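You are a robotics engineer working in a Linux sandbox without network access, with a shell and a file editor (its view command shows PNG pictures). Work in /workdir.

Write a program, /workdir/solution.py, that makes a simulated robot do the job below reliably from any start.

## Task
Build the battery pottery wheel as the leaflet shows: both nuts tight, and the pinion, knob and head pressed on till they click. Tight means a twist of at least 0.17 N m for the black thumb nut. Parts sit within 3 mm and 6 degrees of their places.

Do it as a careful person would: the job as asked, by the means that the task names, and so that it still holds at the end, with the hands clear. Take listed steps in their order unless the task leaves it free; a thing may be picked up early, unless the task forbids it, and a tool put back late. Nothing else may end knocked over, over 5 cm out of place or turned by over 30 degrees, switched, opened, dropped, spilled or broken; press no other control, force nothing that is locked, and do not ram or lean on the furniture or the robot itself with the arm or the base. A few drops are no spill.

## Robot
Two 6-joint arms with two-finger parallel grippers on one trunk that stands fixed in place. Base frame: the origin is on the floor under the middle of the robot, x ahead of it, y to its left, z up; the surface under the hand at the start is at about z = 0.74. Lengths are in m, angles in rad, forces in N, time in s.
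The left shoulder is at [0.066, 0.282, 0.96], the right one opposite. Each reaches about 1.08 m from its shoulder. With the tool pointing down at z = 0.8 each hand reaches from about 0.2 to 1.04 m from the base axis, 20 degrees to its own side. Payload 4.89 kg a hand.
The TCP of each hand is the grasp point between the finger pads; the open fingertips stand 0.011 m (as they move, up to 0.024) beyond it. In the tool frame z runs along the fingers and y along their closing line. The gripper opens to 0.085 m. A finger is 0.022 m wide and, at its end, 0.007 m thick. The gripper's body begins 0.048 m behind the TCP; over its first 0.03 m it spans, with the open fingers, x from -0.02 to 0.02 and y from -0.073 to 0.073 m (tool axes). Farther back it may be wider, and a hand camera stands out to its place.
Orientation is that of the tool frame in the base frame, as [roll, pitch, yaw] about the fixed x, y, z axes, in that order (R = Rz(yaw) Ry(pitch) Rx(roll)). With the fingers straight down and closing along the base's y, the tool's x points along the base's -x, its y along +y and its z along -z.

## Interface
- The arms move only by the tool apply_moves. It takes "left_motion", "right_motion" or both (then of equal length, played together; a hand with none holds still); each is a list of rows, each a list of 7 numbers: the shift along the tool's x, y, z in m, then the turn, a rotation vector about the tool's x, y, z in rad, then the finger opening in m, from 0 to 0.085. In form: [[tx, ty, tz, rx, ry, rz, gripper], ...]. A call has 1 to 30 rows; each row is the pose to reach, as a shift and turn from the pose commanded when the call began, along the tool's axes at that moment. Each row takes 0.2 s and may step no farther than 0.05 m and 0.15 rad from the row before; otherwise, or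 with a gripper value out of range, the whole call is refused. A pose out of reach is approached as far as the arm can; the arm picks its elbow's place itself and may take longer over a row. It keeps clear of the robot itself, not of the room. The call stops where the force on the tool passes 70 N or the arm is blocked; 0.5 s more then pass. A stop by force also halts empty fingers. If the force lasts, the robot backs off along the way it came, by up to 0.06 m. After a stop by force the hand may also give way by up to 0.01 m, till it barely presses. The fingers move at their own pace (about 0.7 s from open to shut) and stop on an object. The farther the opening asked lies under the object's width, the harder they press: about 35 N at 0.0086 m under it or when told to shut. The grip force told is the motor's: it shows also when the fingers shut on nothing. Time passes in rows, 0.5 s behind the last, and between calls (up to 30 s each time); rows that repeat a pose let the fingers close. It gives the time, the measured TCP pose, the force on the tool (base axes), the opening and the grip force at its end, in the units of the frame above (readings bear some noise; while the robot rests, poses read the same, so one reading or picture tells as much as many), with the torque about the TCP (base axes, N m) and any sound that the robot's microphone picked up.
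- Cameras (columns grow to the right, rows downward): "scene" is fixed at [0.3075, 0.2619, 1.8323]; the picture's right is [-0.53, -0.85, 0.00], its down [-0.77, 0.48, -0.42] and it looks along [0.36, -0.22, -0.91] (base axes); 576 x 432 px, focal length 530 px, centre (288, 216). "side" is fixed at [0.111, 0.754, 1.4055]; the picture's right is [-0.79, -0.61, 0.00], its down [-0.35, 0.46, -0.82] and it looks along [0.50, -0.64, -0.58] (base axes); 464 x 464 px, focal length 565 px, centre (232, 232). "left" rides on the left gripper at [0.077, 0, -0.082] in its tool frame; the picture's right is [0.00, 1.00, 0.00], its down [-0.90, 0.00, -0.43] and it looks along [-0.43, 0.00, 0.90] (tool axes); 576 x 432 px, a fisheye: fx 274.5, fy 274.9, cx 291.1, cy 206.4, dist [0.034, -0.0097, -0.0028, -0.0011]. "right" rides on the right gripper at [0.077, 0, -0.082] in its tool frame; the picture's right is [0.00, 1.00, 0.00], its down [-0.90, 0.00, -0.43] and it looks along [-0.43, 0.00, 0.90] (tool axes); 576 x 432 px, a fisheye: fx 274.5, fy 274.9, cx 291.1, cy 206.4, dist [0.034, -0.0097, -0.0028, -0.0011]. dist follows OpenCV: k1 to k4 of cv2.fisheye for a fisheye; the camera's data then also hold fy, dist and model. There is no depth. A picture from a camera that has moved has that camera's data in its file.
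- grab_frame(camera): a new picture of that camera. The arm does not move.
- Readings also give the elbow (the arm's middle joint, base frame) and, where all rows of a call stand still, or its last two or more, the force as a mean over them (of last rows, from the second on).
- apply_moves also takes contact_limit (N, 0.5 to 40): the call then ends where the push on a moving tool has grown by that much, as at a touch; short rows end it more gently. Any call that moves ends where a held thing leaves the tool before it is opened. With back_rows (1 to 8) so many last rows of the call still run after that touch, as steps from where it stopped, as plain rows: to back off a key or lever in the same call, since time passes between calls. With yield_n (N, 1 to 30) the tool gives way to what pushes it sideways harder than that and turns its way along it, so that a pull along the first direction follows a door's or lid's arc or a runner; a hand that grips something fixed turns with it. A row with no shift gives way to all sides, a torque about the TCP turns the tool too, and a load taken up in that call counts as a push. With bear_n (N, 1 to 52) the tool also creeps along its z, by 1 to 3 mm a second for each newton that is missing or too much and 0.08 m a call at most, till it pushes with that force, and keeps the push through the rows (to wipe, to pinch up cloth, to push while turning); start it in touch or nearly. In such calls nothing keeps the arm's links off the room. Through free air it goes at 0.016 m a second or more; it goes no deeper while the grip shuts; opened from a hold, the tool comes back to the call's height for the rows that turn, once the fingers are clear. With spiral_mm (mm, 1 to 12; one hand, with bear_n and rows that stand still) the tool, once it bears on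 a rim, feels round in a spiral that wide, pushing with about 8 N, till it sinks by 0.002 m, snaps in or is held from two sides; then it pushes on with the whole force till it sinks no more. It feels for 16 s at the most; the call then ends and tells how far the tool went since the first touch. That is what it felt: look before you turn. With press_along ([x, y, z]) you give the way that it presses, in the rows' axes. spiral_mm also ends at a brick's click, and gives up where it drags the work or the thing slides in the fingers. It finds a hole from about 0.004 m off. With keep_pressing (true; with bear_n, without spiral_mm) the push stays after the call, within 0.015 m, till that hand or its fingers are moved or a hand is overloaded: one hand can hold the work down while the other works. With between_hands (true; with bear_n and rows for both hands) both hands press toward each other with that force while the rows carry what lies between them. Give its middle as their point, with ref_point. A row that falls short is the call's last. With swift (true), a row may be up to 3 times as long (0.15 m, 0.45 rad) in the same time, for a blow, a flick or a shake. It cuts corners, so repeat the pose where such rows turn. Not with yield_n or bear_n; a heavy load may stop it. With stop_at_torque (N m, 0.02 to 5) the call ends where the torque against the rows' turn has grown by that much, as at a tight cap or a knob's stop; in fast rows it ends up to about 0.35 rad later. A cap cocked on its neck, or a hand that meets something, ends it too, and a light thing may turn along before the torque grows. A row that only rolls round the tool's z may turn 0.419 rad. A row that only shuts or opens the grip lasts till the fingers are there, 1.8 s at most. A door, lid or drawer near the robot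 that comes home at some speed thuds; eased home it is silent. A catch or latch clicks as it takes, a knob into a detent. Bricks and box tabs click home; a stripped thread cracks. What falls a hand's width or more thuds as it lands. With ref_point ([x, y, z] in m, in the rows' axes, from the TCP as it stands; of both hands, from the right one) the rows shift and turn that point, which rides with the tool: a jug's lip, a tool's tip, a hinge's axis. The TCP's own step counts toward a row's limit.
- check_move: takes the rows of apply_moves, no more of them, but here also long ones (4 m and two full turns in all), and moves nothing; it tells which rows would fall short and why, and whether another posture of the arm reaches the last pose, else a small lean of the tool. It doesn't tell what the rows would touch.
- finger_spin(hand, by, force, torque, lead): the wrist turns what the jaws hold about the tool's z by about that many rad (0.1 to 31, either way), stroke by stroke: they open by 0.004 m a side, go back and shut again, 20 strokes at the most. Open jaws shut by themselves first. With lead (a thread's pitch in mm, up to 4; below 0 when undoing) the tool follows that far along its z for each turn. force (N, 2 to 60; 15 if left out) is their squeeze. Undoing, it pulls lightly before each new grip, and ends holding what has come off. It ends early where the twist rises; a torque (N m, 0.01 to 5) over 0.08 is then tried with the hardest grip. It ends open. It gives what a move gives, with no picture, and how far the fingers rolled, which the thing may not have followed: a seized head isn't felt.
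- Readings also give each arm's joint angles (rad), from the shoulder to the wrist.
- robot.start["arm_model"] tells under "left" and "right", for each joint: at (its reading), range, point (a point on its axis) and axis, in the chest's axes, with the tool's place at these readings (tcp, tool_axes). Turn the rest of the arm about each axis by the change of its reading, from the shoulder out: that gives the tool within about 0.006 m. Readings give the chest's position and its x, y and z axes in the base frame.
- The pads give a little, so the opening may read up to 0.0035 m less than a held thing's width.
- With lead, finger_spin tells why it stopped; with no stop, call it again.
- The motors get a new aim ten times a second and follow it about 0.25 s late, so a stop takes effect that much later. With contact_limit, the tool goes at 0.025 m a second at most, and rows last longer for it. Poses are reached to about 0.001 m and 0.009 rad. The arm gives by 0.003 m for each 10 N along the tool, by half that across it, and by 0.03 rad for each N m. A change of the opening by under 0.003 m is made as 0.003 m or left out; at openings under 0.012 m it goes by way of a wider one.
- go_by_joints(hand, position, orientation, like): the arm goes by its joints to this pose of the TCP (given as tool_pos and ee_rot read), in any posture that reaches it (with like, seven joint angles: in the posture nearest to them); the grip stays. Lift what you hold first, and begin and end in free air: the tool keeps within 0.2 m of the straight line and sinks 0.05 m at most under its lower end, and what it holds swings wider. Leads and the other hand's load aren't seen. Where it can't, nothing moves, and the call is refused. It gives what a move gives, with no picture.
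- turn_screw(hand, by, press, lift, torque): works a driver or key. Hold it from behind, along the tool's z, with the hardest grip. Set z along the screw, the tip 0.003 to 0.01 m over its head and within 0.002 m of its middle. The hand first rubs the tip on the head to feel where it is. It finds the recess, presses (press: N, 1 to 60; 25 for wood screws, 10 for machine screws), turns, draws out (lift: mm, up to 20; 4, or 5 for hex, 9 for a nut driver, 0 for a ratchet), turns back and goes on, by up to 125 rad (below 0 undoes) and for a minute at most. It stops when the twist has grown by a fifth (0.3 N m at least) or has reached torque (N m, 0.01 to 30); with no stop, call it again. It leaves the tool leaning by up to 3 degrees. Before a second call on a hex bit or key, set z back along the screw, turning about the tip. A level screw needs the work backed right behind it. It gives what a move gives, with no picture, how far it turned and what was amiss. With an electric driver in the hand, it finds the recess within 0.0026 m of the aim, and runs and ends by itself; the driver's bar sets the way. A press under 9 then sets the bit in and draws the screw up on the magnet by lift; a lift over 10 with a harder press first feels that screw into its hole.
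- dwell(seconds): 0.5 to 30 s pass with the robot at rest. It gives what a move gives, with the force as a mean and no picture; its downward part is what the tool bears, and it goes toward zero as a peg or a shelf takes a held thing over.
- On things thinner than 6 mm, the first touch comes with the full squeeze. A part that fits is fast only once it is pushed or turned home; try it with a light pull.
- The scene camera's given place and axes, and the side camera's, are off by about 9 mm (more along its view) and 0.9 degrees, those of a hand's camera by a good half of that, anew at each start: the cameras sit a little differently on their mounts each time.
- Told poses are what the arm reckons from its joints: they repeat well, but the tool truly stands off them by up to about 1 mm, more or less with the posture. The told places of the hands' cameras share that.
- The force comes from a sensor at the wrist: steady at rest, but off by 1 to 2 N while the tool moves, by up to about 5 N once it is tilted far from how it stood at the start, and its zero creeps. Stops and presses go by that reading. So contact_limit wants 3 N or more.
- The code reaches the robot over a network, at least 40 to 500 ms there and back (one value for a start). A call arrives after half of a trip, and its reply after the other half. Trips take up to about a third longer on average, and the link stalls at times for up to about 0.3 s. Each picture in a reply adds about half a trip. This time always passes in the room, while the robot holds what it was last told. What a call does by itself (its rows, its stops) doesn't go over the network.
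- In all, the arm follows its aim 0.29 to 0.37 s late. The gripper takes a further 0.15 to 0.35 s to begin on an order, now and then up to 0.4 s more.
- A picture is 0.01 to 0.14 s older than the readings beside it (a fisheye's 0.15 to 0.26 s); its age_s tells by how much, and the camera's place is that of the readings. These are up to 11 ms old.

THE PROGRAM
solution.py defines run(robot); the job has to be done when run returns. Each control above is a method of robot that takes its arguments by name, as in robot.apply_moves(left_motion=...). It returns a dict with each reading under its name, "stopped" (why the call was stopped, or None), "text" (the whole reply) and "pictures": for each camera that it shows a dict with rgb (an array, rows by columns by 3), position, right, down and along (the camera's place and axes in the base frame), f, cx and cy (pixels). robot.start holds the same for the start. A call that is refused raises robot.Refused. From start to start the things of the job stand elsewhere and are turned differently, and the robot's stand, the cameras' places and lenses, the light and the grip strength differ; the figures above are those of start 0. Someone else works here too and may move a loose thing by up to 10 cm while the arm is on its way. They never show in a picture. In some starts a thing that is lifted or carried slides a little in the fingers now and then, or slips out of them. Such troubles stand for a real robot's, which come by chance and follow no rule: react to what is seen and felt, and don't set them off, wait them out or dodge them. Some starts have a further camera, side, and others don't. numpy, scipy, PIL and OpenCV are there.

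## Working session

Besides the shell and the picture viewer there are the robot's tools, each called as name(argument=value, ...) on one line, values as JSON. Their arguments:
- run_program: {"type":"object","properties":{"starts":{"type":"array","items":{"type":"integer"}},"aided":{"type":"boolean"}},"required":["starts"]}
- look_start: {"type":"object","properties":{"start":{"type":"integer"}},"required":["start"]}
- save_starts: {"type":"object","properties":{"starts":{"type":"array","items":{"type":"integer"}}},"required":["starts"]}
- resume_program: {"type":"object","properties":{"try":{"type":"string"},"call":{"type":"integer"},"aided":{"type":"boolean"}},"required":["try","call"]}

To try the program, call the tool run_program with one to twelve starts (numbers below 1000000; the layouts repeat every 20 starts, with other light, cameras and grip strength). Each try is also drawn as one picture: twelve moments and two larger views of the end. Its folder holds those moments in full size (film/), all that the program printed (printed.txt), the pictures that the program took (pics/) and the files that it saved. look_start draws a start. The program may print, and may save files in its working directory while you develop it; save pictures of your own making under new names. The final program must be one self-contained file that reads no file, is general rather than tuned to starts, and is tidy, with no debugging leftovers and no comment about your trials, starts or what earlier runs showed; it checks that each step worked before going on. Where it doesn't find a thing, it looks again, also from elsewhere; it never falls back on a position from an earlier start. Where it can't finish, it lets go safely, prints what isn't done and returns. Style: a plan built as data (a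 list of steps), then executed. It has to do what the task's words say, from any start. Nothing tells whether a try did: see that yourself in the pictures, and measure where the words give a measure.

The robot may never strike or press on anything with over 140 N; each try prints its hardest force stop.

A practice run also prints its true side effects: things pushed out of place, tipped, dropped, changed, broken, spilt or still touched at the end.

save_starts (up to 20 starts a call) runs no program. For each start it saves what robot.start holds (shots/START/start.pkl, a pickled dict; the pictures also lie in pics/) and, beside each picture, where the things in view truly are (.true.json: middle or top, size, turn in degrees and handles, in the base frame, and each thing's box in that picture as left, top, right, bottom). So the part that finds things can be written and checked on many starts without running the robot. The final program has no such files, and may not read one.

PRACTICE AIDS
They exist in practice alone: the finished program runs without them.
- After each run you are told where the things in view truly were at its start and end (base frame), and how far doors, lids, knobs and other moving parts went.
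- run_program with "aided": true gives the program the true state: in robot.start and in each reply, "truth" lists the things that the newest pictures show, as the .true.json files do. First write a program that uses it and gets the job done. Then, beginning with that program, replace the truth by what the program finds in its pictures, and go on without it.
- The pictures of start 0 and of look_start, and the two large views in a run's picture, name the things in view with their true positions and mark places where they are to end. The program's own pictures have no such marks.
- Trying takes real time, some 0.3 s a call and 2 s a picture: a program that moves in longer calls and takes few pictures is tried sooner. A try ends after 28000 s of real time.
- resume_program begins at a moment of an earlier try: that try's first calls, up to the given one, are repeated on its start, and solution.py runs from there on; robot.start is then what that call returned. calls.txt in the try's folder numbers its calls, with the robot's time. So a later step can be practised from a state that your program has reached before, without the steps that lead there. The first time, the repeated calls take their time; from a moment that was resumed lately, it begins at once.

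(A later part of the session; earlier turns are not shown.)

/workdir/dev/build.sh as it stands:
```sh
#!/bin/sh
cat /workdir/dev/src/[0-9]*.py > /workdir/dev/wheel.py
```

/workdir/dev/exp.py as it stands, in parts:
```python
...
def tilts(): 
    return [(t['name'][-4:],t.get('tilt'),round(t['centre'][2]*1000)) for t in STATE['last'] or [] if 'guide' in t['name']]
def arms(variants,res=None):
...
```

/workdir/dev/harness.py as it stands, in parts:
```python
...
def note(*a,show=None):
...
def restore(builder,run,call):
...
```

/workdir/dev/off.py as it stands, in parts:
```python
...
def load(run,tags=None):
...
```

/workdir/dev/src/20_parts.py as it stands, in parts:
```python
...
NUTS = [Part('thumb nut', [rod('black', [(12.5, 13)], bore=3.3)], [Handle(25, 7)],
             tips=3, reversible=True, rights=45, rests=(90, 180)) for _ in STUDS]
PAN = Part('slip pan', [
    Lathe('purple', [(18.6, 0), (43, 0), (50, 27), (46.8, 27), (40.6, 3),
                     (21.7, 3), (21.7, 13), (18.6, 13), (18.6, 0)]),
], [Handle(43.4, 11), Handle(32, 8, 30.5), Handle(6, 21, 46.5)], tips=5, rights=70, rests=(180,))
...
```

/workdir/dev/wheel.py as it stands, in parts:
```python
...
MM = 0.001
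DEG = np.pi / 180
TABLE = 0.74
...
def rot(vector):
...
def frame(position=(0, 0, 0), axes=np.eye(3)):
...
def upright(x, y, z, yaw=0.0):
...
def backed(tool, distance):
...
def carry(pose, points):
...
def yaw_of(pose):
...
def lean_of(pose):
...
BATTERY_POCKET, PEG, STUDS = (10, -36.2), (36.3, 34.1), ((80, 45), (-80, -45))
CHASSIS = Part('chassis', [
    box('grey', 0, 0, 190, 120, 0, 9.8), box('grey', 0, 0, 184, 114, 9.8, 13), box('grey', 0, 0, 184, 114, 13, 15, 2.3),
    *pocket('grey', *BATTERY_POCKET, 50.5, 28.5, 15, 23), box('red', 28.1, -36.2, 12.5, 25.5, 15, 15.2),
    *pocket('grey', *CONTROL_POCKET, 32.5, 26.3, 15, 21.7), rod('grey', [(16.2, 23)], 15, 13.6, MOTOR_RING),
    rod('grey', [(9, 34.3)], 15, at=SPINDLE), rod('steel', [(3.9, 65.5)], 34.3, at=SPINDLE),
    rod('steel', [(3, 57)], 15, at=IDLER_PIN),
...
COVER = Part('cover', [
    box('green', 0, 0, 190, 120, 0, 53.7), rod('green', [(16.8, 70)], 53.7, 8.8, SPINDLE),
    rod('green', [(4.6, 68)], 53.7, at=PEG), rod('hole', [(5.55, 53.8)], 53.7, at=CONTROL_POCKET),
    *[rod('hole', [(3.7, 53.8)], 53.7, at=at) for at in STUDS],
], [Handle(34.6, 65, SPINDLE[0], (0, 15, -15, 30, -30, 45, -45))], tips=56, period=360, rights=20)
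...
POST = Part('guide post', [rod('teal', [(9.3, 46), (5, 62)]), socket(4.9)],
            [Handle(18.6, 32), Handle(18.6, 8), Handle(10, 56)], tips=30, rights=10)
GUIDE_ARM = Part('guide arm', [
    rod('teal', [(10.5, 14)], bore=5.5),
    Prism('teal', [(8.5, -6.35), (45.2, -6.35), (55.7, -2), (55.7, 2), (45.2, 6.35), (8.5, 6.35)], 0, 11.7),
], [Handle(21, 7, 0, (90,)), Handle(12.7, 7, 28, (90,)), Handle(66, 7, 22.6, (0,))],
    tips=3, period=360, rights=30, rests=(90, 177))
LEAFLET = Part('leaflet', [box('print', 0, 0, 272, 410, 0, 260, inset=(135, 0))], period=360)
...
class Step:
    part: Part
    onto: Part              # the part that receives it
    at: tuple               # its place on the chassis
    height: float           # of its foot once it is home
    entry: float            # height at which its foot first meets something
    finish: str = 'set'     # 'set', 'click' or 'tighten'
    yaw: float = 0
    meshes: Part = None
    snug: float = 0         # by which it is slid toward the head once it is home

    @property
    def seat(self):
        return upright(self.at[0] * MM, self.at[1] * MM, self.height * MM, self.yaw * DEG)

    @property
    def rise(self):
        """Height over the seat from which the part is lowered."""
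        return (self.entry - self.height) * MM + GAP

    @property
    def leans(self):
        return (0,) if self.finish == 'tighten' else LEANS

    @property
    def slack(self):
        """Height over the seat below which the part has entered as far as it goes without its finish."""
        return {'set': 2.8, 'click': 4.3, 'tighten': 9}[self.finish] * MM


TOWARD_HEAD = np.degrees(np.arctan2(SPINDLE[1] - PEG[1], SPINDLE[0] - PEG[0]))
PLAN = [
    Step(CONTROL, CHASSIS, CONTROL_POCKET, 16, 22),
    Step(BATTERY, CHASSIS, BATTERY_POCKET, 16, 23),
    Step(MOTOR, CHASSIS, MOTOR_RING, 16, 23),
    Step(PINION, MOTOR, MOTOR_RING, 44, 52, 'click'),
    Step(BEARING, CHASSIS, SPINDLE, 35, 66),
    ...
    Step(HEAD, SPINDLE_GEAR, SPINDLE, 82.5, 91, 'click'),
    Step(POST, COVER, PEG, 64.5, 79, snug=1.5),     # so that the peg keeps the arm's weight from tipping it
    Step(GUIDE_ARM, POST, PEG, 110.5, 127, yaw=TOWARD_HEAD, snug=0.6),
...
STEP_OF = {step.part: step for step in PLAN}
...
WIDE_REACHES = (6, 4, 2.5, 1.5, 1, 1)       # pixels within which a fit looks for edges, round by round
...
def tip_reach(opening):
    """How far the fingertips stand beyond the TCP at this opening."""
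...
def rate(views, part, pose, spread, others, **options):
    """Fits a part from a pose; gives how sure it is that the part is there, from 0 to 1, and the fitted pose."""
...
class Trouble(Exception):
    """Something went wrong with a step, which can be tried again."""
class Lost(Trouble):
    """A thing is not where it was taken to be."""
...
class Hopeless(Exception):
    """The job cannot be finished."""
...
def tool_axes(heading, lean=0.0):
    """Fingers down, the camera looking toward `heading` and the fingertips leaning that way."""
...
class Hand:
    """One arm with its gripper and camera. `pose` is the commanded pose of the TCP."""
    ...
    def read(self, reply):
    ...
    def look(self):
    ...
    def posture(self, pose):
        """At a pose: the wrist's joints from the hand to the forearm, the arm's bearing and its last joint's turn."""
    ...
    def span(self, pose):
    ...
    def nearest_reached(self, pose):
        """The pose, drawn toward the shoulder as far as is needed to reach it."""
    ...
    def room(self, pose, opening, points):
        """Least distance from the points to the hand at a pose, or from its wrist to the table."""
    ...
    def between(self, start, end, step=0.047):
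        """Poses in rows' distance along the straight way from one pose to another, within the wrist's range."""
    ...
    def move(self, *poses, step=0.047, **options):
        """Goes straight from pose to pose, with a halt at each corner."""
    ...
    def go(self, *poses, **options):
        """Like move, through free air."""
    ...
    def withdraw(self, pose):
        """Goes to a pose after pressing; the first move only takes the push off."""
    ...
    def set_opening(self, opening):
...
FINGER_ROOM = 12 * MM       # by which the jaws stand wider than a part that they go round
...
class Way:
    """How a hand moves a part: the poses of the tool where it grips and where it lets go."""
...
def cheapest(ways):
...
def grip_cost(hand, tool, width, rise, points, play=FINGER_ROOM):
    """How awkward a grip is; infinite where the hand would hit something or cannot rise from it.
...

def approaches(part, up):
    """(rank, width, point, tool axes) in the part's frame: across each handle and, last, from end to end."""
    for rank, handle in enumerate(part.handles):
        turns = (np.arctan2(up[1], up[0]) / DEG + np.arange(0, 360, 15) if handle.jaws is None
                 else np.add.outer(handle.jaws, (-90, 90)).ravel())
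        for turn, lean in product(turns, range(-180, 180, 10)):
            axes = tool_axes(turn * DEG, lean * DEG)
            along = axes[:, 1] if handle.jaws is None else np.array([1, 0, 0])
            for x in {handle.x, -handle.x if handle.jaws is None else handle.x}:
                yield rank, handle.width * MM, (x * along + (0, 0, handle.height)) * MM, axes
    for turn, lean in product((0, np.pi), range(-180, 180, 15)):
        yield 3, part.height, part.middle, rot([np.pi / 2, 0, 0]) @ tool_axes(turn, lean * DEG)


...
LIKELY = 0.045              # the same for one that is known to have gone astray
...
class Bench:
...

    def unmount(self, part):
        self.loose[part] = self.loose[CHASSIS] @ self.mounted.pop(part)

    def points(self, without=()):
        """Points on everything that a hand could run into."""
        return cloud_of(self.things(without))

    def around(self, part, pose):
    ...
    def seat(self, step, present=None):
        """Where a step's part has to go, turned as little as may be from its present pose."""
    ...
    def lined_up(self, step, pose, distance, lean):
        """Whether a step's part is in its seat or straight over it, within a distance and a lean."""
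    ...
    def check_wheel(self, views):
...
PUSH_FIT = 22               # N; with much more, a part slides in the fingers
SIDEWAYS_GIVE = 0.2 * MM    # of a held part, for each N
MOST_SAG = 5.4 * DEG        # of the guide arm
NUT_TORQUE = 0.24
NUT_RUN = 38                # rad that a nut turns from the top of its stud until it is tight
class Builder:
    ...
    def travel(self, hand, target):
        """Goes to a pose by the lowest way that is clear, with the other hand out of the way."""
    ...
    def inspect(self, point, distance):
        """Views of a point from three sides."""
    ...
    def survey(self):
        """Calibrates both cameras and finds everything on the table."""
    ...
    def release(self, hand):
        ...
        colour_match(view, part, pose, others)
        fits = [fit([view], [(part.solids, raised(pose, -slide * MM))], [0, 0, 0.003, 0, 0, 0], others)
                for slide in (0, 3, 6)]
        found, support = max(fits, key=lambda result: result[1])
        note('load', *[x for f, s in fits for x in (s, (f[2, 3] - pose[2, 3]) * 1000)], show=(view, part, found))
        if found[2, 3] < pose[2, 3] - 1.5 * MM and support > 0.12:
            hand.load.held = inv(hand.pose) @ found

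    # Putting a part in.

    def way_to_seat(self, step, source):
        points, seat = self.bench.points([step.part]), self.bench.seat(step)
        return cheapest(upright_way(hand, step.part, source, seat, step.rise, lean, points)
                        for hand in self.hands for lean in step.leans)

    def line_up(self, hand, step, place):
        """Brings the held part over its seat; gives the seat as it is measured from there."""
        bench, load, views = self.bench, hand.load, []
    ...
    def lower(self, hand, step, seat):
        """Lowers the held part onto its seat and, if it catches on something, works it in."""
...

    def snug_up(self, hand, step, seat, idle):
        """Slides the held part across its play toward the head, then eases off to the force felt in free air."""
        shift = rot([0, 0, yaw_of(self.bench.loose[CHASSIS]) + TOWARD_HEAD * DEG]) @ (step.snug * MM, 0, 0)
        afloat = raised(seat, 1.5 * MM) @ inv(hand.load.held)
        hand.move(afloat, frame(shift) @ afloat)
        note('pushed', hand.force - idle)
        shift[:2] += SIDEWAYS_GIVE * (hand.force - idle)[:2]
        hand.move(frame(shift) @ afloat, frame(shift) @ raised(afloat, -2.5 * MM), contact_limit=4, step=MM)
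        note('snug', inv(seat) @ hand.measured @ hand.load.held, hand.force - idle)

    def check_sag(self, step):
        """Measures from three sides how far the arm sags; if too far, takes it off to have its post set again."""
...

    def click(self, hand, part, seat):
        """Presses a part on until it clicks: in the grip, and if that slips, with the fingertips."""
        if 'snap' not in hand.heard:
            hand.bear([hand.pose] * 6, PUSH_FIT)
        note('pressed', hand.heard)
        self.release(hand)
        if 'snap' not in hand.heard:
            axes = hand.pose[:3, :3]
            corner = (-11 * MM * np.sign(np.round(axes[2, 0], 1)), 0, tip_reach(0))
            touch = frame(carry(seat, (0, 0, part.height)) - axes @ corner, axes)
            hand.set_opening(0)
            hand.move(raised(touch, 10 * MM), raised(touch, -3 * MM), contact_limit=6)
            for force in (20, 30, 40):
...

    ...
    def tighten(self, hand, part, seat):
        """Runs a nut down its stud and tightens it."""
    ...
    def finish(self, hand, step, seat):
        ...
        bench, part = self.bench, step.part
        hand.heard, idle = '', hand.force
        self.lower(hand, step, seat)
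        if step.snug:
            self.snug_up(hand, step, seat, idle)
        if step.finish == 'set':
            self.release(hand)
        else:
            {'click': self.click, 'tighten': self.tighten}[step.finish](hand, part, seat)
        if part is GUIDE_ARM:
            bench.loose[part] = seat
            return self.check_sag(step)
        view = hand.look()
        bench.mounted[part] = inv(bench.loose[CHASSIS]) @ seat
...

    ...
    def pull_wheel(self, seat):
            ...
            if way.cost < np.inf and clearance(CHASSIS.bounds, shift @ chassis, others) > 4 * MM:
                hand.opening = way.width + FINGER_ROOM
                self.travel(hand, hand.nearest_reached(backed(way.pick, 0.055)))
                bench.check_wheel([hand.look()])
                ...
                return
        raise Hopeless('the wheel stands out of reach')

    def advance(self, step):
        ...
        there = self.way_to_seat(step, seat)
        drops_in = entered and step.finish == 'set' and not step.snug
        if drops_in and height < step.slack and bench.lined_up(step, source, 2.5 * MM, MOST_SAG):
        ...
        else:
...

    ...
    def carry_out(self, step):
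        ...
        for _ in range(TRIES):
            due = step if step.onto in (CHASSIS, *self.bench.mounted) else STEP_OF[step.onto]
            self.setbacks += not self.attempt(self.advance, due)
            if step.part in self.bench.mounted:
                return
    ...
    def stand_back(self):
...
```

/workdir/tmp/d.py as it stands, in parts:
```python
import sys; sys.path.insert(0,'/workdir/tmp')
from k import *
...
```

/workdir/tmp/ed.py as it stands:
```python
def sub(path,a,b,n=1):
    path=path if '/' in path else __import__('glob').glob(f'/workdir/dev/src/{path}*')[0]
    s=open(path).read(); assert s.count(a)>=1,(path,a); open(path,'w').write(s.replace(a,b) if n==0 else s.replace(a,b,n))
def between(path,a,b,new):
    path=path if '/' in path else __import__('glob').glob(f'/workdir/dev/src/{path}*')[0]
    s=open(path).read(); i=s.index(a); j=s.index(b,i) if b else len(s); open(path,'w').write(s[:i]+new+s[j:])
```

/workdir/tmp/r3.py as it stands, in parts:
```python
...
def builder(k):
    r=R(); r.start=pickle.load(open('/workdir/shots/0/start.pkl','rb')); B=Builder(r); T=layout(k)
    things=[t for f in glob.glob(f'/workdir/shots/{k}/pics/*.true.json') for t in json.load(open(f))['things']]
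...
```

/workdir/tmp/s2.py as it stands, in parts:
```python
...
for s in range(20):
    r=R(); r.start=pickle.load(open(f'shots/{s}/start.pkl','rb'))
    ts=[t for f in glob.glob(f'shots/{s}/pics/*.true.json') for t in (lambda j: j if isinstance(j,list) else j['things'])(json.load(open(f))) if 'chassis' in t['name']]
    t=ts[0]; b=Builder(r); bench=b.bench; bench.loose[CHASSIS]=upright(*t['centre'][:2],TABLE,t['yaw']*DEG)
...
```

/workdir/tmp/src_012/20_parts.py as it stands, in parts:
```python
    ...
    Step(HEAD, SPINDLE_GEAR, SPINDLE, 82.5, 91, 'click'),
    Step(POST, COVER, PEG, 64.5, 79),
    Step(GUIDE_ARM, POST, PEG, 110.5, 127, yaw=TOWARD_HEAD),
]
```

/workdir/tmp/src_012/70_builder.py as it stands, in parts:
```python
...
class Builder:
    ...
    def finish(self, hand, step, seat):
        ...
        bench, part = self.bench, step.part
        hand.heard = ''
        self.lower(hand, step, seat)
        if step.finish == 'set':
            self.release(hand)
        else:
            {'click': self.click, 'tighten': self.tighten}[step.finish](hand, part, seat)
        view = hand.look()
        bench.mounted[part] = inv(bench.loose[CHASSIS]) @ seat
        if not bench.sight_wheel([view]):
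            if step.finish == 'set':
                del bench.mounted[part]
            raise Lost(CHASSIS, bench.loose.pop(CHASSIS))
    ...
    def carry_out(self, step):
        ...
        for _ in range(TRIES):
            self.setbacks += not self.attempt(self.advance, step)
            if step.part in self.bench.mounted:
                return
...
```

```bash
cd /workdir; rm -rf tmp/src_023; cp -r dev/src tmp/src_023; cat > tmp/e1.py <<'EOF'
import sys; sys.path.insert(0,'/workdir/tmp')
from ed import *
sub('20',"""    finish: str = 'set'     # 'set', 'click' or 'tighten'
""","""    finish: str = 'set'     # 'set', 'click', 'tighten' or 'level'
""")
sub('20',"""    snug: float = 0         # by which it is slid toward the head once it is home
""","")
sub('20',"""{'set': 2.8, 'click': 4.3, 'tighten': 9}[self.finish] * MM""","""{'click': 4.3, 'tighten': 9}.get(self.finish, 2.8) * MM""")
between('20',"    Step(POST, COVER","]\nSTEP_OF","""    Step(POST, COVER, PEG, 64.5, 79),
    Step(GUIDE_ARM, POST, PEG, 110.5, 127, 'level', yaw=TOWARD_HEAD),
""")
between('65',"    def unmount(","    def points(","")
sub('70',"""SIDEWAYS_GIVE = 0.2 * MM    # of a held part, for each N
MOST_SAG = 5.4 * DEG        # of the guide arm
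""","""MOST_SAG = 5.2 * DEG        # of the guide arm
SNUG = 2 * MM               # by which the post is pushed toward the head, more than its play on the peg
""")
between('70',"    def snug_up(","    def click(",'''    def straighten(self, step):
        """Stands the post under a sagging arm upright, with its foot set so that the peg keeps it from tipping."""
        bench, post = self.bench, step.onto
        foot = upright(*bench.seat(STEP_OF[post])[:3, 3], yaw_of(bench.seat(step))) @ frame((SNUG, 0, 0))
        way = side_way(self.hands, post, foot, bench.points([post]))
        note('straighten', way.cost, way.hand and way.hand.name, inv(foot) @ way.pick)
        if way.cost == np.inf:
            raise Trouble(f'no hand can straighten the {post.name}')
        self.grip_wheel(way)
        note('gripped', way.hand.width, way.hand.force, __import__('exp').tilts())
        self.leave_wheel(way)

    def level(self, step):
        """Measures from three sides how far the arm sags, and straightens its post until it sags no more."""
        bench, part = self.bench, step.part
        sagging, spread = frame((MM, 0, MM), rot([0, MOST_SAG, 0])), np.repeat([0.003, 0.1], 3)
        bench.loose[part] = bench.seat(step) @ sagging
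        for attempt in range(5):
            if attempt:
                self.straighten(step)
            views = self.inspect(carry(bench.loose[part], part.middle), 0.12)
            bench.check_wheel(views)
            pose = bench.seat(step) @ sagging
            rating, pose = rate(views, part, pose, spread, bench.around(part, pose), reaches=WIDE_REACHES)
            note('sag', rating, float(lean_of(pose) / DEG), inv(bench.seat(step)) @ pose, __import__('exp').tilts(), show=(views[1], part, pose))
            if rating < LIKELY or not bench.lined_up(step, pose, 7 * MM, 12 * DEG):
                raise Lost(part, bench.loose.pop(part))
            bench.loose[part] = pose
            if lean_of(pose) < MOST_SAG:
                bench.mounted[part] = inv(bench.loose[CHASSIS]) @ bench.loose.pop(part)
                return
        raise Trouble(f'the {part.name} sags')

''')
sub('70',"""        hand.heard, idle = '', hand.force
        self.lower(hand, step, seat)
        if step.snug:
            self.snug_up(hand, step, seat, idle)
        if step.finish == 'set':
            self.release(hand)
        else:
            {'click': self.click, 'tighten': self.tighten}[step.finish](hand, part, seat)
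        if part is GUIDE_ARM:
            bench.loose[part] = seat
            return self.check_sag(step)
""","""        hand.heard = ''
        self.lower(hand, step, seat)
        if step.finish == 'click':
            self.click(hand, part, seat)
        elif step.finish == 'tighten':
            self.tighten(hand, part, seat)
        else:
            self.release(hand)
        if step.finish == 'level':
            return self.level(step)
""")
between('70',"                hand.opening = way.width + FINGER_ROOM\n                self.travel(hand, hand.nearest_reached(backed(way.pick, 0.055)))","        raise Hopeless('the wheel stands out","""                grip = self.grip_wheel(way)
                hand.move(shift @ grip, contact_limit=15)
                bench.loose[CHASSIS] = frame((*(hand.measured - grip)[:2, 3], 0)) @ bench.loose[CHASSIS]
                self.leave_wheel(way)
                bench.check_wheel([hand.look()])
                return
""")
sub('70',"""    # Putting a part in.
""",'''    def grip_wheel(self, way):
        """Looks at the wheel from close by and grips something on it; gives the pose of that grip."""
        bench, hand, known = self.bench, way.hand, self.bench.loose[CHASSIS]
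        hand.opening = way.width + way.play
        self.travel(hand, hand.nearest_reached(backed(way.pick, 0.055)))
        bench.check_wheel([hand.look()])
        grip = bench.loose[CHASSIS] @ inv(known) @ way.pick
        hand.go(backed(grip, 0.045), grip, contact_limit=6)
        hand.set_opening(0)
        return grip

    def leave_wheel(self, way):
        way.hand.set_opening(way.width + way.play)
        way.hand.withdraw(backed(way.hand.pose, 0.055))

    # Putting a part in.
''')
sub('70',"entered and step.finish == 'set' and not step.snug","entered and step.finish == 'set'")
sub('70',"""            due = step if step.onto in (CHASSIS, *self.bench.mounted) else STEP_OF[step.onto]
            self.setbacks += not self.attempt(self.advance, due)
""","""            self.setbacks += not self.attempt(self.advance, step)
""")
sub('60',"def approaches(",'''def side_way(hands, part, pose, points):
    """The best grip on an upright part from the side, with the jaws closing about along the pose's x."""
    width, play, ways = part.handles[0].width * MM, 10 * MM, []
    for turn, lean, height in product((90, -90, 70, -70, 110, -110), (55, 62, -55, -62), (22, 24, 26)):
        middle = pose @ frame((0, 0, height * MM), tool_axes(turn * DEG, lean * DEG))
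        pick = backed(middle, tip_reach(width) - 6 * MM)
        ways += [Way(grip_cost(hand, pick, width, 0.04, points, play), hand, width, pick, play=play) for hand in hands]
    return cheapest(ways)


def approaches(''')
EOF
python tmp/e1.py; sh dev/build.sh
cat > tmp/s1.py <<'EOF'
import sys,json,glob; sys.path.insert(0,'dev'); import harness,pickle
from wheel import *
class R: pass
for s in range(20):
    r=R(); r.start=pickle.load(open(f'shots/{s}/start.pkl','rb'))
    ts=[t for f in glob.glob(f'shots/{s}/pics/*.true.json') for t in (lambda j: j if isinstance(j,list) else j['things'])(json.load(open(f))) if 'chassis' in t['name']]
    t=ts[0]; b=Builder(r); bench=b.bench; bench.loose[CHASSIS]=upright(*t['centre'][:2],TABLE,t['yaw']*DEG)
    bench.loose[LEAFLET]=upright(1.08,0,TABLE,0)
    for st in PLAN: bench.mounted[st.part]=st.seat
    bench.mounted[GUIDE_ARM]=STEP_OF[GUIDE_ARM].seat@frame((3*MM,0,1.5*MM),rot([0,8*DEG,0]))
    pts=bench.points([POST,LEAFLET]); step=PLAN[-1]
    foot = upright(*bench.seat(STEP_OF[POST])[:3, 3], yaw_of(bench.seat(step))) @ frame((SNUG, 0, 0))
    w=side_way(b.hands,POST,foot,pts); h=w.hand; L=inv(foot)@w.pick; mid=backed(L,-(tip_reach(w.width)-6*MM))
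    print(s,t['centre'][:2],t['yaw'],round(w.cost,1),h.name,mid[:3,3].round(3),L[:3,2].round(2),L[:3,0].round(2),[round(h.room(backed(w.pick,d*MM),w.width+w.play,pts)*1000,1) for d in (0,10,20,30,55)],round(h.span(w.pick),3),round(h.span(backed(w.pick,.055)),3),round(h.posture(w.pick)[2],2))
EOF
python tmp/s1.py
```

```text
0 [0.569, 0.11] 97.0 6.9 left [-0.   -0.    0.03] [ 0.3   0.83 -0.47] [-0.16 -0.44 -0.88] [np.float64(3.1), np.float64(5.1), np.float64(5.1), np.float64(7.2), np.float64(24.5)] 0.34 0.311 -0.46
1 [0.74, 0.15] -90.0 6.9 right [0.   0.   0.03] [ 0.3  -0.83 -0.47] [-0.16  0.44 -0.88] [np.float64(3.2), np.float64(4.9), np.float64(4.9), np.float64(7.3), np.float64(19.4)] 0.609 0.557 -0.2
2 [0.69, -0.05] -90.0 6.8 right [-0.    0.    0.03] [ 0.3  -0.83 -0.47] [-0.16  0.44 -0.88] [np.float64(3.2), np.float64(4.9), np.float64(4.9), np.float64(7.3), np.float64(19.4)] 0.464 0.413 -0.39
3 [0.725, 0.042] -93.0 6.9 right [0.   0.   0.03] [ 0.3  -0.83 -0.47] [-0.16  0.44 -0.88] [np.float64(3.2), np.float64(4.9), np.float64(4.9), np.float64(7.3), np.float64(19.4)] 0.533 0.481 -0.25
4 [0.787, 0.136] 91.0 7.0 left [ 0.   -0.    0.03] [ 0.3   0.83 -0.47] [-0.16 -0.44 -0.88] [np.float64(3.1), np.float64(5.1), np.float64(5.1), np.float64(7.2), np.float64(24.5)] 0.483 0.439 -0.2
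5 [0.795, -0.035] -2.0 7.5 left [0.   0.   0.03] [ 0.3   0.83 -0.47] [-0.16 -0.44 -0.88] [np.float64(3.1), np.float64(5.1), np.float64(5.1), np.float64(7.2), np.float64(24.5)] 0.673 0.656 1.28
6 [0.769, 0.055] -114.0 6.8 right [0.   0.   0.03] [ 0.3  -0.83 -0.47] [-0.16  0.44 -0.88] [np.float64(3.2), np.float64(4.9), np.float64(4.9), np.float64(7.3), np.float64(19.4)] 0.564 0.512 -0.0
7 [0.799, 0.171] -168.0 6.8 left [ 0.   -0.    0.03] [ 0.3  -0.83 -0.47] [-0.16  0.44 -0.88] [np.float64(3.2), np.float64(4.9), np.float64(4.9), np.float64(7.3), np.float64(19.4)] 0.484 0.431 0.25
8 [0.613, 0.04] 93.0 7.0 left [ 0.   -0.    0.03] [ 0.3   0.83 -0.47] [-0.16 -0.44 -0.88] [np.float64(3.1), np.float64(5.1), np.float64(5.1), np.float64(7.2), np.float64(24.5)] 0.41 0.379 -0.44
9 [0.764, 0.043] -95.0 6.9 right [0.   0.   0.03] [ 0.3  -0.83 -0.47] [-0.16  0.44 -0.88] [np.float64(3.2), np.float64(4.9), np.float64(4.9), np.float64(7.3), np.float64(19.4)] 0.566 0.514 -0.23
10 [0.544, 0.168] 154.0 6.8 left [0.   0.   0.03] [ 0.28 -0.77 -0.57] [-0.2   0.54 -0.82] [np.float64(3.2), np.float64(4.0), np.float64(4.0), np.float64(5.8), np.float64(21.4)] 0.25 0.232 1.31
11 [0.69, 0.1] -90.0 6.9 right [0.   0.   0.03] [ 0.3  -0.83 -0.47] [-0.16  0.44 -0.88] [np.float64(3.2), np.float64(4.9), np.float64(4.9), np.float64(7.3), np.float64(19.4)] 0.538 0.485 -0.22
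12 [0.747, 0.117] -92.0 6.9 right [0.   0.   0.03] [ 0.3  -0.83 -0.47] [-0.16  0.44 -0.88] [np.float64(3.2), np.float64(4.9), np.float64(4.9), np.float64(7.3), np.float64(19.4)] 0.594 0.541 -0.2
13 [0.743, 0.019] -90.0 6.9 right [-0.    0.    0.03] [ 0.3  -0.83 -0.47] [-0.16  0.44 -0.88] [np.float64(3.2), np.float64(4.9), np.float64(4.9), np.float64(7.3), np.float64(19.4)] 0.543 0.493 -0.32
14 [0.579, 0.042] -83.0 6.8 right [-0.   -0.    0.03] [ 0.3  -0.83 -0.47] [-0.16  0.44 -0.88] [np.float64(3.2), np.float64(4.9), np.float64(4.9), np.float64(7.3), np.float64(19.4)] 0.421 0.367 -0.35
15 [0.796, 0.046] -86.0 7.0 right [-0.    0.    0.03] [ 0.3  -0.83 -0.47] [-0.16  0.44 -0.88] [np.float64(3.2), np.float64(4.9), np.float64(4.9), np.float64(7.3), np.float64(19.4)] 0.611 0.563 -0.36
16 [0.772, 0.139] 81.0 6.9 left [-0.    0.    0.03] [ 0.3   0.83 -0.47] [-0.16 -0.44 -0.88] [np.float64(3.1), np.float64(5.1), np.float64(5.1), np.float64(7.2), np.float64(24.5)] 0.454 0.404 -0.07
17 [0.781, 0.067] -162.0 6.8 left [ 0.   -0.    0.03] [ 0.3  -0.83 -0.47] [-0.16  0.44 -0.88] [np.float64(3.2), np.float64(4.9), np.float64(4.9), np.float64(7.3), np.float64(19.4)] 0.519 0.465 0.08
18 [0.74, 0.05] -90.0 6.9 right [-0.    0.    0.03] [ 0.3  -0.83 -0.47] [-0.16  0.44 -0.88] [np.float64(3.2), np.float64(4.9), np.float64(4.9), np.float64(7.3), np.float64(19.4)] 0.555 0.504 -0.29
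19 [0.746, 0.124] -91.0 6.9 right [-0.    0.    0.03] [ 0.3  -0.83 -0.47] [-0.16  0.44 -0.88] [np.float64(3.2), np.float64(4.9), np.float64(4.9), np.float64(7.3), np.float64(19.4)] 0.598 0.546 -0.21
```

```bash
cd /workdir; grep -l check_move -r tmp dev runs --include=*.py --include=*.txt --include=*.log 2>/dev/null | head; ls runs/013_start0; head -c 3000 runs/013_start0/printed.txt
```

```text
runs/013_start0/calls.txt
runs/013_start0/solution.py
calls.txt
check.pkl
film
film.png
pics
printed.txt
solution.py
dict_keys(['stopped', 'text', 'every row is in reach', 'truth', 'pictures'])
```

```bash
cd /workdir; cat runs/013_start0/solution.py; python - <<'EOF'
import pickle,numpy as np
d=pickle.load(open('runs/013_start0/check.pkl','rb'))
print(len(d)); 
seen=set()
for x in d:
    t=str(x[-1])[:300]
    k=''.join(c for c in t if not c.isdigit())[:120]
    if k not in seen: seen.add(k); print([y for y in x if not isinstance(y,np.ndarray)])
EOF
```

```text
import sys; sys.path.insert(0,'/workdir/dev')
import harness, wheel, pickle
from wheel import *
def run(robot):
    rng=np.random.default_rng(0); out=[]
    for name in ('left','right'):
        H=Hand(robot,name); n=0
        while n<150:
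            P=frame((rng.uniform(0.5,0.85),rng.uniform(-0.25,0.3)*H.side,rng.uniform(0.765,0.8)),tool_axes(rng.uniform(0,6.3),rng.choice([-1,1])*rng.uniform(30,80)*DEG))
            if not H.reaches(P) or not H.reaches(raised(P,0.04)) or H.room(P,0.04,np.zeros((0,3)))<0.001 or over_table(gripper(0.03)+CAMERA_AND_WRIST,P)<0.001: continue
            n+=1
            up=raised(P,0.1); way=[H.nearest_reached(plumb(up)),H.nearest_reached(up),P]
            mid=H.between(H.pose,way[0]); way=[mid[len(mid)//3],mid[2*len(mid)//3]]+way
            rows=[[*map(float,(*s[:3,3],*turn_of(s),0.085))] for s in inv(H.pose)@np.array(way)]
            try: o=robot.check_move(**{name+'_motion':rows}); t=o['text']
            except robot.Refused as e: t='REF '+str(e); o={}
            out.append((name,P,t))
    print(o.keys()); pickle.dump(out,open('check.pkl','wb'))
300
['left', 'every row is in reach']
['left', 'left hand would fall short: row 4, 5 (row 4: the arm would meet the other arm; short by 0.0 m and 0.541 rad; another posture of the arm reaches the last pose)']
['left', 'left hand would fall short: row 3, 4, 5 (row 3: the arm would meet the other arm; short by 0.088 m and 0.419 rad; another posture of the arm reaches the last pose)']
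['left', 'left hand would fall short: row 3, 4, 5 (row 3: the arm would meet the other arm; short by 0.048 m and 0.209 rad; no clear posture reaches the last pose from here; it does with the tool turned by [-0.122, -0.122, -0.192] rad about the base axes)']
['left', 'left hand would fall short: row 3 (row 3: the arm would meet the other arm; short by 0.006 m and 0.017 rad; another posture of the arm reaches the last pose)']
['left', 'left hand would fall short: row 3, 4, 5 (row 3: joint 6 at its end (1 is at the shoulder); short by 0.009 m and 0.367 rad; another posture of the arm reaches the last pose)']
['left', "left hand would fall short: row 5 (row 5: the arm would meet the robot's body; short by 0.083 m and 0.017 rad; another posture of the arm reaches the last pose)"]
['left', 'left hand would fall short: row 4, 5 (row 4: the arm would meet the other arm; short by 0.0 m and 0.209 rad; no clear posture reaches the last pose from here; it does with the tool turned by [-0.192, -0.14, -0.105] rad about the base axes)']
['left', "left hand would fall short: row 4, 5 (row 4: the arm would meet the robot's body; short by 0.0 m and 0.192 rad; no clear posture reaches the last pose from here; it does with the tool turned by [-0.052, -0.087, -0.244] rad about the base axes)"]
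['right', 'right hand would fall short: row 4, 5 (row 4: the arm would meet the other arm; short by 0.0 m and 0.559 rad; another posture of the arm reaches the last pose)']
['right', 'right hand would fall short: row 3, 4, 5 (row 3: joint 6 at its end (1 is at the shoulder); short by 0.009 m and 0.367 rad; another posture of the arm reaches the last pose)']
['right', 'right hand would fall short: row 3, 4, 5 (row 3: the arm would meet the other arm; short by 0.005 m and 0.017 rad; no clear posture reaches the last pose from here; it does with the tool turned by [0.157, 0.105, 0.175] rad about the base axes)']
['right', "right hand would fall short: row 4, 5 (row 4: the arm would meet the robot's body; short by 0.0 m and 0.087 rad; no clear posture reaches the last pose from here; it does with the tool turned by [-0.192, -0.017, -0.175] rad about the base axes)"]
```

```bash
cd /workdir; python - <<'EOF'
import sys; sys.path.insert(0,'dev'); import harness,pickle
from wheel import *
class R: pass
r=R(); r.start=pickle.load(open('shots/0/start.pkl','rb')); H={n:Hand(r,n) for n in('left','right')}
d=pickle.load(open('runs/013_start0/check.pkl','rb'))
rows=[]
for n,P,t in d:
    h=H[n]; J,b,tw=h.posture(P); k='body' if 'body' in t else 'other' if 'other arm' in t else 'j6' if 'joint' in t else 'ok'
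    rows.append((h.span(P),k,n[0],(J*[1,h.side,1]).round(2).tolist(),round(b*h.side/DEG),round(tw,1)))
for x in sorted(rows)[:45]: print(round(x[0],2),*x[1:])
print()
for x in sorted(rows)[45:]:
    if x[1]=='body': print(round(x[0],2),*x[1:])
EOF
sed -i 's/^    print(s,t.*/    c=[]\n    for turn, lean, height in product((90, -90, 70, -70, 110, -110), (55, 62, -55, -62), (22, 24, 26)):\n        pick=backed(foot @ frame((0, 0, height * MM), tool_axes(turn * DEG, lean * DEG)), tip_reach(w.width) - 6 * MM)\n        c+=[(round(float(g),1),h.name[0],turn,lean,height,round(float(h.span(pick)),2)) for h in b.hands if (g:=grip_cost(h,pick,w.width,.04,pts,w.play))<np.inf]\n    seen={}\n    for x in sorted(c): seen.setdefault(x[1:3],x)\n    print(s,list(seen.values()))/' tmp/s1.py; python tmp/s1.py
```

```text
0.25 ok r [[0.31, 0.25, 0.91], [0.25, 0.26, 0.82], [0.27, 0.39, 0.82]] -9 -2.9
0.27 ok r [[0.39, 0.3, 0.93], [0.32, 0.3, 0.85], [0.31, 0.43, 0.85]] 3 2.6
0.28 ok r [[0.42, 0.34, 0.93], [0.34, 0.33, 0.88], [0.32, 0.46, 0.88]] 9 -0.8
0.28 ok r [[0.41, 0.35, 0.93], [0.34, 0.33, 0.86], [0.32, 0.47, 0.86]] 10 2.8
0.29 ok l [[0.42, 0.33, 0.91], [0.34, 0.32, 0.85], [0.33, 0.45, 0.85]] 7 -2.5
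0.29 ok r [[0.47, 0.39, 0.99], [0.38, 0.37, 0.97], [0.34, 0.5, 0.97]] 15 2.1
0.3 ok r [[0.47, 0.39, 0.98], [0.38, 0.37, 0.96], [0.35, 0.49, 0.96]] 15 2.0
0.31 ok r [[0.43, 0.23, 0.97], [0.34, 0.24, 0.93], [0.36, 0.37, 0.93]] -9 -0.9
0.35 ok r [[0.43, 0.15, 0.98], [0.35, 0.18, 0.93], [0.39, 0.31, 0.93]] -19 -0.4
0.35 ok l [[0.52, 0.38, 0.97], [0.43, 0.36, 0.93], [0.4, 0.49, 0.93]] 12 1.0
0.37 ok r [[0.32, 0.07, 0.88], [0.25, 0.11, 0.82], [0.33, 0.22, 0.82]] -36 -2.3
0.37 ok r [[0.5, 0.29, 0.94], [0.42, 0.29, 0.88], [0.42, 0.42, 0.88]] 0 -0.6
0.38 body l [[0.35, 0.04, 0.89], [0.27, 0.1, 0.86], [0.35, 0.2, 0.86]] -37 1.9
0.38 ok l [[0.55, 0.39, 0.96], [0.46, 0.37, 0.98], [0.43, 0.5, 0.98]] 13 1.9
0.38 ok l [[0.47, 0.2, 0.95], [0.4, 0.22, 0.88], [0.42, 0.35, 0.88]] -11 2.9
0.38 ok r [[0.47, 0.18, 0.94], [0.39, 0.2, 0.88], [0.42, 0.33, 0.88]] -14 2.6
0.38 ok l [[0.5, 0.21, 0.97], [0.41, 0.22, 0.92], [0.43, 0.36, 0.92]] -10 -2.4
0.39 ok r [[0.55, 0.38, 0.88], [0.46, 0.37, 0.94], [0.44, 0.5, 0.94]] 12 1.0
0.41 ok l [[0.58, 0.36, 0.92], [0.48, 0.34, 0.94], [0.46, 0.48, 0.94]] 8 -1.3
0.41 ok r [[0.53, 0.21, 0.99], [0.44, 0.23, 0.93], [0.46, 0.36, 0.93]] -9 -0.0
0.41 body r [[0.44, 0.06, 0.85], [0.35, 0.11, 0.88], [0.42, 0.23, 0.88]] -28 -1.3
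0.42 ok r [[0.57, 0.29, 0.86], [0.47, 0.29, 0.88], [0.47, 0.43, 0.88]] 1 1.3
0.42 ok r [[0.44, 0.04, 0.99], [0.36, 0.09, 0.95], [0.43, 0.2, 0.95]] -30 -2.4
0.43 ok l [[0.54, 0.19, 0.98], [0.45, 0.21, 0.94], [0.48, 0.34, 0.94]] -11 2.3
0.43 ok l [[0.56, 0.22, 0.87], [0.46, 0.23, 0.87], [0.48, 0.37, 0.87]] -7 -1.6
0.44 ok r [[0.5, 0.09, 0.96], [0.41, 0.13, 0.95], [0.46, 0.25, 0.95]] -23 -1.7
0.44 ok l [[0.47, 0.15, 0.91], [0.42, 0.17, 0.82], [0.46, 0.3, 0.82]] -17 -2.8
0.44 ok r [[0.6, 0.45, 0.93], [0.52, 0.42, 0.98], [0.48, 0.55, 0.98]] 17 0.8
0.45 ok l [[0.38, -0.03, 0.96], [0.31, 0.03, 0.92], [0.4, 0.13, 0.92]] -41 2.4
0.45 ok r [[0.56, 0.26, 0.95], [0.49, 0.26, 0.87], [0.5, 0.4, 0.87]] -3 -0.2
0.45 ok l [[0.45, 0.01, 0.95], [0.37, 0.06, 0.96], [0.44, 0.18, 0.96]] -32 1.4
0.45 ok r [[0.47, 0.07, 0.95], [0.4, 0.1, 0.89], [0.46, 0.22, 0.89]] -26 0.6
0.45 ok r [[0.62, 0.32, 0.93], [0.52, 0.32, 0.91], [0.51, 0.45, 0.91]] 4 1.8
0.45 ok l [[0.58, 0.4, 0.9], [0.51, 0.38, 0.83], [0.48, 0.51, 0.83]] 12 -2.6
0.46 ok l [[0.59, 0.21, 0.99], [0.49, 0.22, 0.96], [0.51, 0.36, 0.96]] -8 1.1
0.46 ok r [[0.62, 0.4, 1.0], [0.53, 0.38, 1.04], [0.5, 0.51, 1.04]] 12 -2.4
0.46 ok r [[0.46, 0.01, 0.94], [0.38, 0.07, 0.95], [0.45, 0.18, 0.95]] -32 -1.4
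0.46 ok r [[0.4, -0.02, 0.82], [0.33, 0.03, 0.87], [0.41, 0.14, 0.87]] -39 -1.0
0.46 ok l [[0.62, 0.38, 0.95], [0.53, 0.36, 0.89], [0.51, 0.5, 0.89]] 10 0.7
0.46 ok l [[0.59, 0.25, 0.97], [0.51, 0.25, 0.91], [0.52, 0.39, 0.91]] -4 -0.0
0.46 ok l [[0.54, 0.13, 0.93], [0.46, 0.16, 0.87], [0.5, 0.28, 0.87]] -17 -2.3
0.47 ok r [[0.42, -0.0, 0.84], [0.36, 0.04, 0.9], [0.44, 0.15, 0.9]] -36 -0.8
0.47 ok r [[0.56, 0.15, 0.95], [0.48, 0.17, 0.9], [0.51, 0.3, 0.9]] -15 2.5
0.47 ok l [[0.56, 0.26, 0.91], [0.5, 0.26, 0.83], [0.51, 0.39, 0.83]] -3 -2.8
0.48 other l [[0.47, 0.01, 0.96], [0.39, 0.06, 0.91], [0.46, 0.17, 0.91]] -32 0.6

0.51 body l [[0.56, 0.09, 0.86], [0.48, 0.12, 0.82], [0.52, 0.25, 0.82]] -20 2.1
0 [(6.9, 'l', 70, 55, 24, 0.33), (6.9, 'l', 110, -62, 26, 0.55), (7.1, 'r', 70, 55, 24, 0.5), (7.4, 'l', -70, 55, 24, 0.53), (9.5, 'l', -110, -55, 24, 0.33)]
1 [(6.9, 'r', -70, 55, 24, 0.61), (7.1, 'l', -70, 62, 26, 0.62), (7.4, 'l', 110, -62, 26, 0.62)]
2 [(6.8, 'r', -70, 55, 24, 0.46), (7.4, 'l', -70, 55, 24, 0.72), (7.4, 'l', 110, -62, 26, 0.73), (9.4, 'r', 110, -55, 24, 0.46)]
3 [(6.9, 'r', -70, 55, 24, 0.53), (7.2, 'l', -70, 55, 24, 0.67), (7.4, 'l', 110, -62, 26, 0.67)]
4 [(7.0, 'l', 70, 55, 24, 0.48), (7.2, 'l', 110, -55, 24, 0.77), (7.2, 'r', 70, 55, 24, 0.67), (9.7, 'l', -70, 55, 24, 0.77)]
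5 [(7.5, 'l', 70, 55, 24, 0.68), (7.6, 'l', -110, -62, 22, 0.67)]
6 [(6.8, 'r', -70, 55, 24, 0.57), (7.0, 'l', -70, 62, 26, 0.64), (7.5, 'l', 110, -62, 26, 0.64)]
7 [(6.8, 'l', -70, 55, 24, 0.49), (7.3, 'r', -70, 55, 24, 0.75), (7.5, 'r', 110, -62, 26, 0.75), (7.6, 'r', -110, -62, 22, 0.74), (7.6, 'r', 70, 55, 24, 0.74)]
8 [(7.0, 'l', 70, 55, 24, 0.4), (7.0, 'l', 110, -62, 26, 0.62), (7.0, 'r', 70, 55, 24, 0.48), (7.5, 'l', -70, 55, 24, 0.6), (9.5, 'l', -110, -55, 24, 0.4)]
9 [(6.9, 'r', -70, 55, 24, 0.57), (7.2, 'l', -70, 55, 24, 0.69), (7.5, 'l', 110, -62, 24, 0.69)]
10 [(6.8, 'l', -70, 55, 24, 0.25), (6.9, 'l', 110, -62, 26, 0.24), (7.0, 'r', 70, 55, 24, 0.44), (7.2, 'l', -110, -62, 22, 0.5), (7.2, 'r', 110, -55, 24, 0.77), (7.5, 'l', 70, 55, 24, 0.49), (7.7, 'r', -70, 55, 24, 0.77)]
11 [(6.9, 'r', -70, 55, 24, 0.54), (7.2, 'l', -70, 55, 24, 0.61), (7.3, 'l', 110, -55, 24, 0.61)]
12 [(6.9, 'r', -70, 55, 24, 0.6), (7.2, 'l', -70, 55, 24, 0.64), (7.4, 'l', 110, -62, 26, 0.64)]
13 [(6.9, 'r', -70, 55, 24, 0.54), (7.3, 'l', -70, 55, 24, 0.71), (7.4, 'l', 110, -62, 26, 0.71)]
14 [(6.8, 'r', -70, 55, 24, 0.42), (7.2, 'l', 110, -62, 26, 0.61), (7.3, 'l', -110, -55, 24, 0.78), (7.3, 'l', -70, 55, 24, 0.61)]
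15 [(7.0, 'r', -70, 55, 24, 0.61), (7.3, 'l', -70, 55, 24, 0.74), (7.5, 'l', 110, -62, 24, 0.74)]
16 [(6.9, 'l', 70, 55, 24, 0.45), (7.3, 'r', 70, 55, 24, 0.69), (8.0, 'l', 110, -55, 24, 0.79), (9.8, 'r', -110, -55, 24, 0.69)]
17 [(6.8, 'l', -70, 55, 24, 0.52), (7.1, 'r', -70, 55, 24, 0.65), (7.5, 'r', -110, -62, 22, 0.73), (7.5, 'r', 110, -62, 26, 0.65), (7.7, 'r', 70, 55, 24, 0.72)]
18 [(6.9, 'r', -70, 55, 24, 0.56), (7.3, 'l', -70, 55, 24, 0.68), (7.4, 'l', 110, -62, 26, 0.69)]
19 [(6.9, 'r', -70, 55, 24, 0.6), (7.2, 'l', -70, 55, 24, 0.64), (7.4, 'l', 110, -62, 26, 0.64)]
```

```bash
cd /workdir; cat > tmp/e2.py <<'EOF'
import sys; sys.path.insert(0,'/workdir/tmp')
from ed import *
between('60',"def side_way(","def approaches(",'''def side_way(hands, part, pose, points):
    """The best grip on an upright part from the side, with the jaws closing about along the pose's x."""
    width, play, ways = part.handles[0].width * MM, 10 * MM, []
    for hand, turn, lean, height in product(hands, (70, -70), (55, 62), (24, 26)):
        middle = pose @ frame((0, 0, height * MM), tool_axes(turn * DEG, lean * DEG))
        pick = backed(middle, tip_reach(width) - 6 * MM)
        cramped = 8 * max(0, 0.58 - hand.span(pick))
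        ways.append(Way(grip_cost(hand, pick, width, 0.04, points, play) + cramped, hand, width, pick, play=play))
    return cheapest(ways)


''')
EOF
python tmp/e2.py; sh dev/build.sh
cat >> dev/exp.py <<'EOF'
def levels(n,res=None):
    def body(robot):
        b=Builder(robot); S=STEP_OF; bench=b.bench; step=S[GUIDE_ARM]
        if res: harness.restore(b,*res)
        else: b.survey()
        for p in (COVER,NUTS[0],PAN,POST,GUIDE_ARM):
            if p not in bench.mounted: b.carry_out(S[p])
        print('first',tilts())
        for k in range(n):
            bench.loose[GUIDE_ARM]=bench.loose[CHASSIS]@bench.mounted.pop(GUIDE_ARM)
            good=wheel.SNUG; wheel.SNUG=-good; note('PROVOKE')
            ok=b.attempt(b.straighten,step); wheel.SNUG=good
            if not (ok and b.attempt(b.level,step)): b.carry_out(step)
            print(tilts())
        b.stand_back()
    return body
EOF
python - <<'EOF'
import re
s=open('/workdir/dev/exp.py').read()
s=s.replace("(t['name'][-4:],t.get('tilt'),round(t['centre'][2]*1000))","(t['name'][-4:],t.get('tilt'),round(t['centre'][2]*1000),t.get('yaw'))")
open('/workdir/dev/exp.py','w').write(s)
EOF
cat > solution.py <<'EOF'
import sys; sys.path.insert(0,'/workdir/dev')
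import harness, exp
def run(robot): harness.run(robot, exp.levels(3))
EOF
```

```text
(no output)
```

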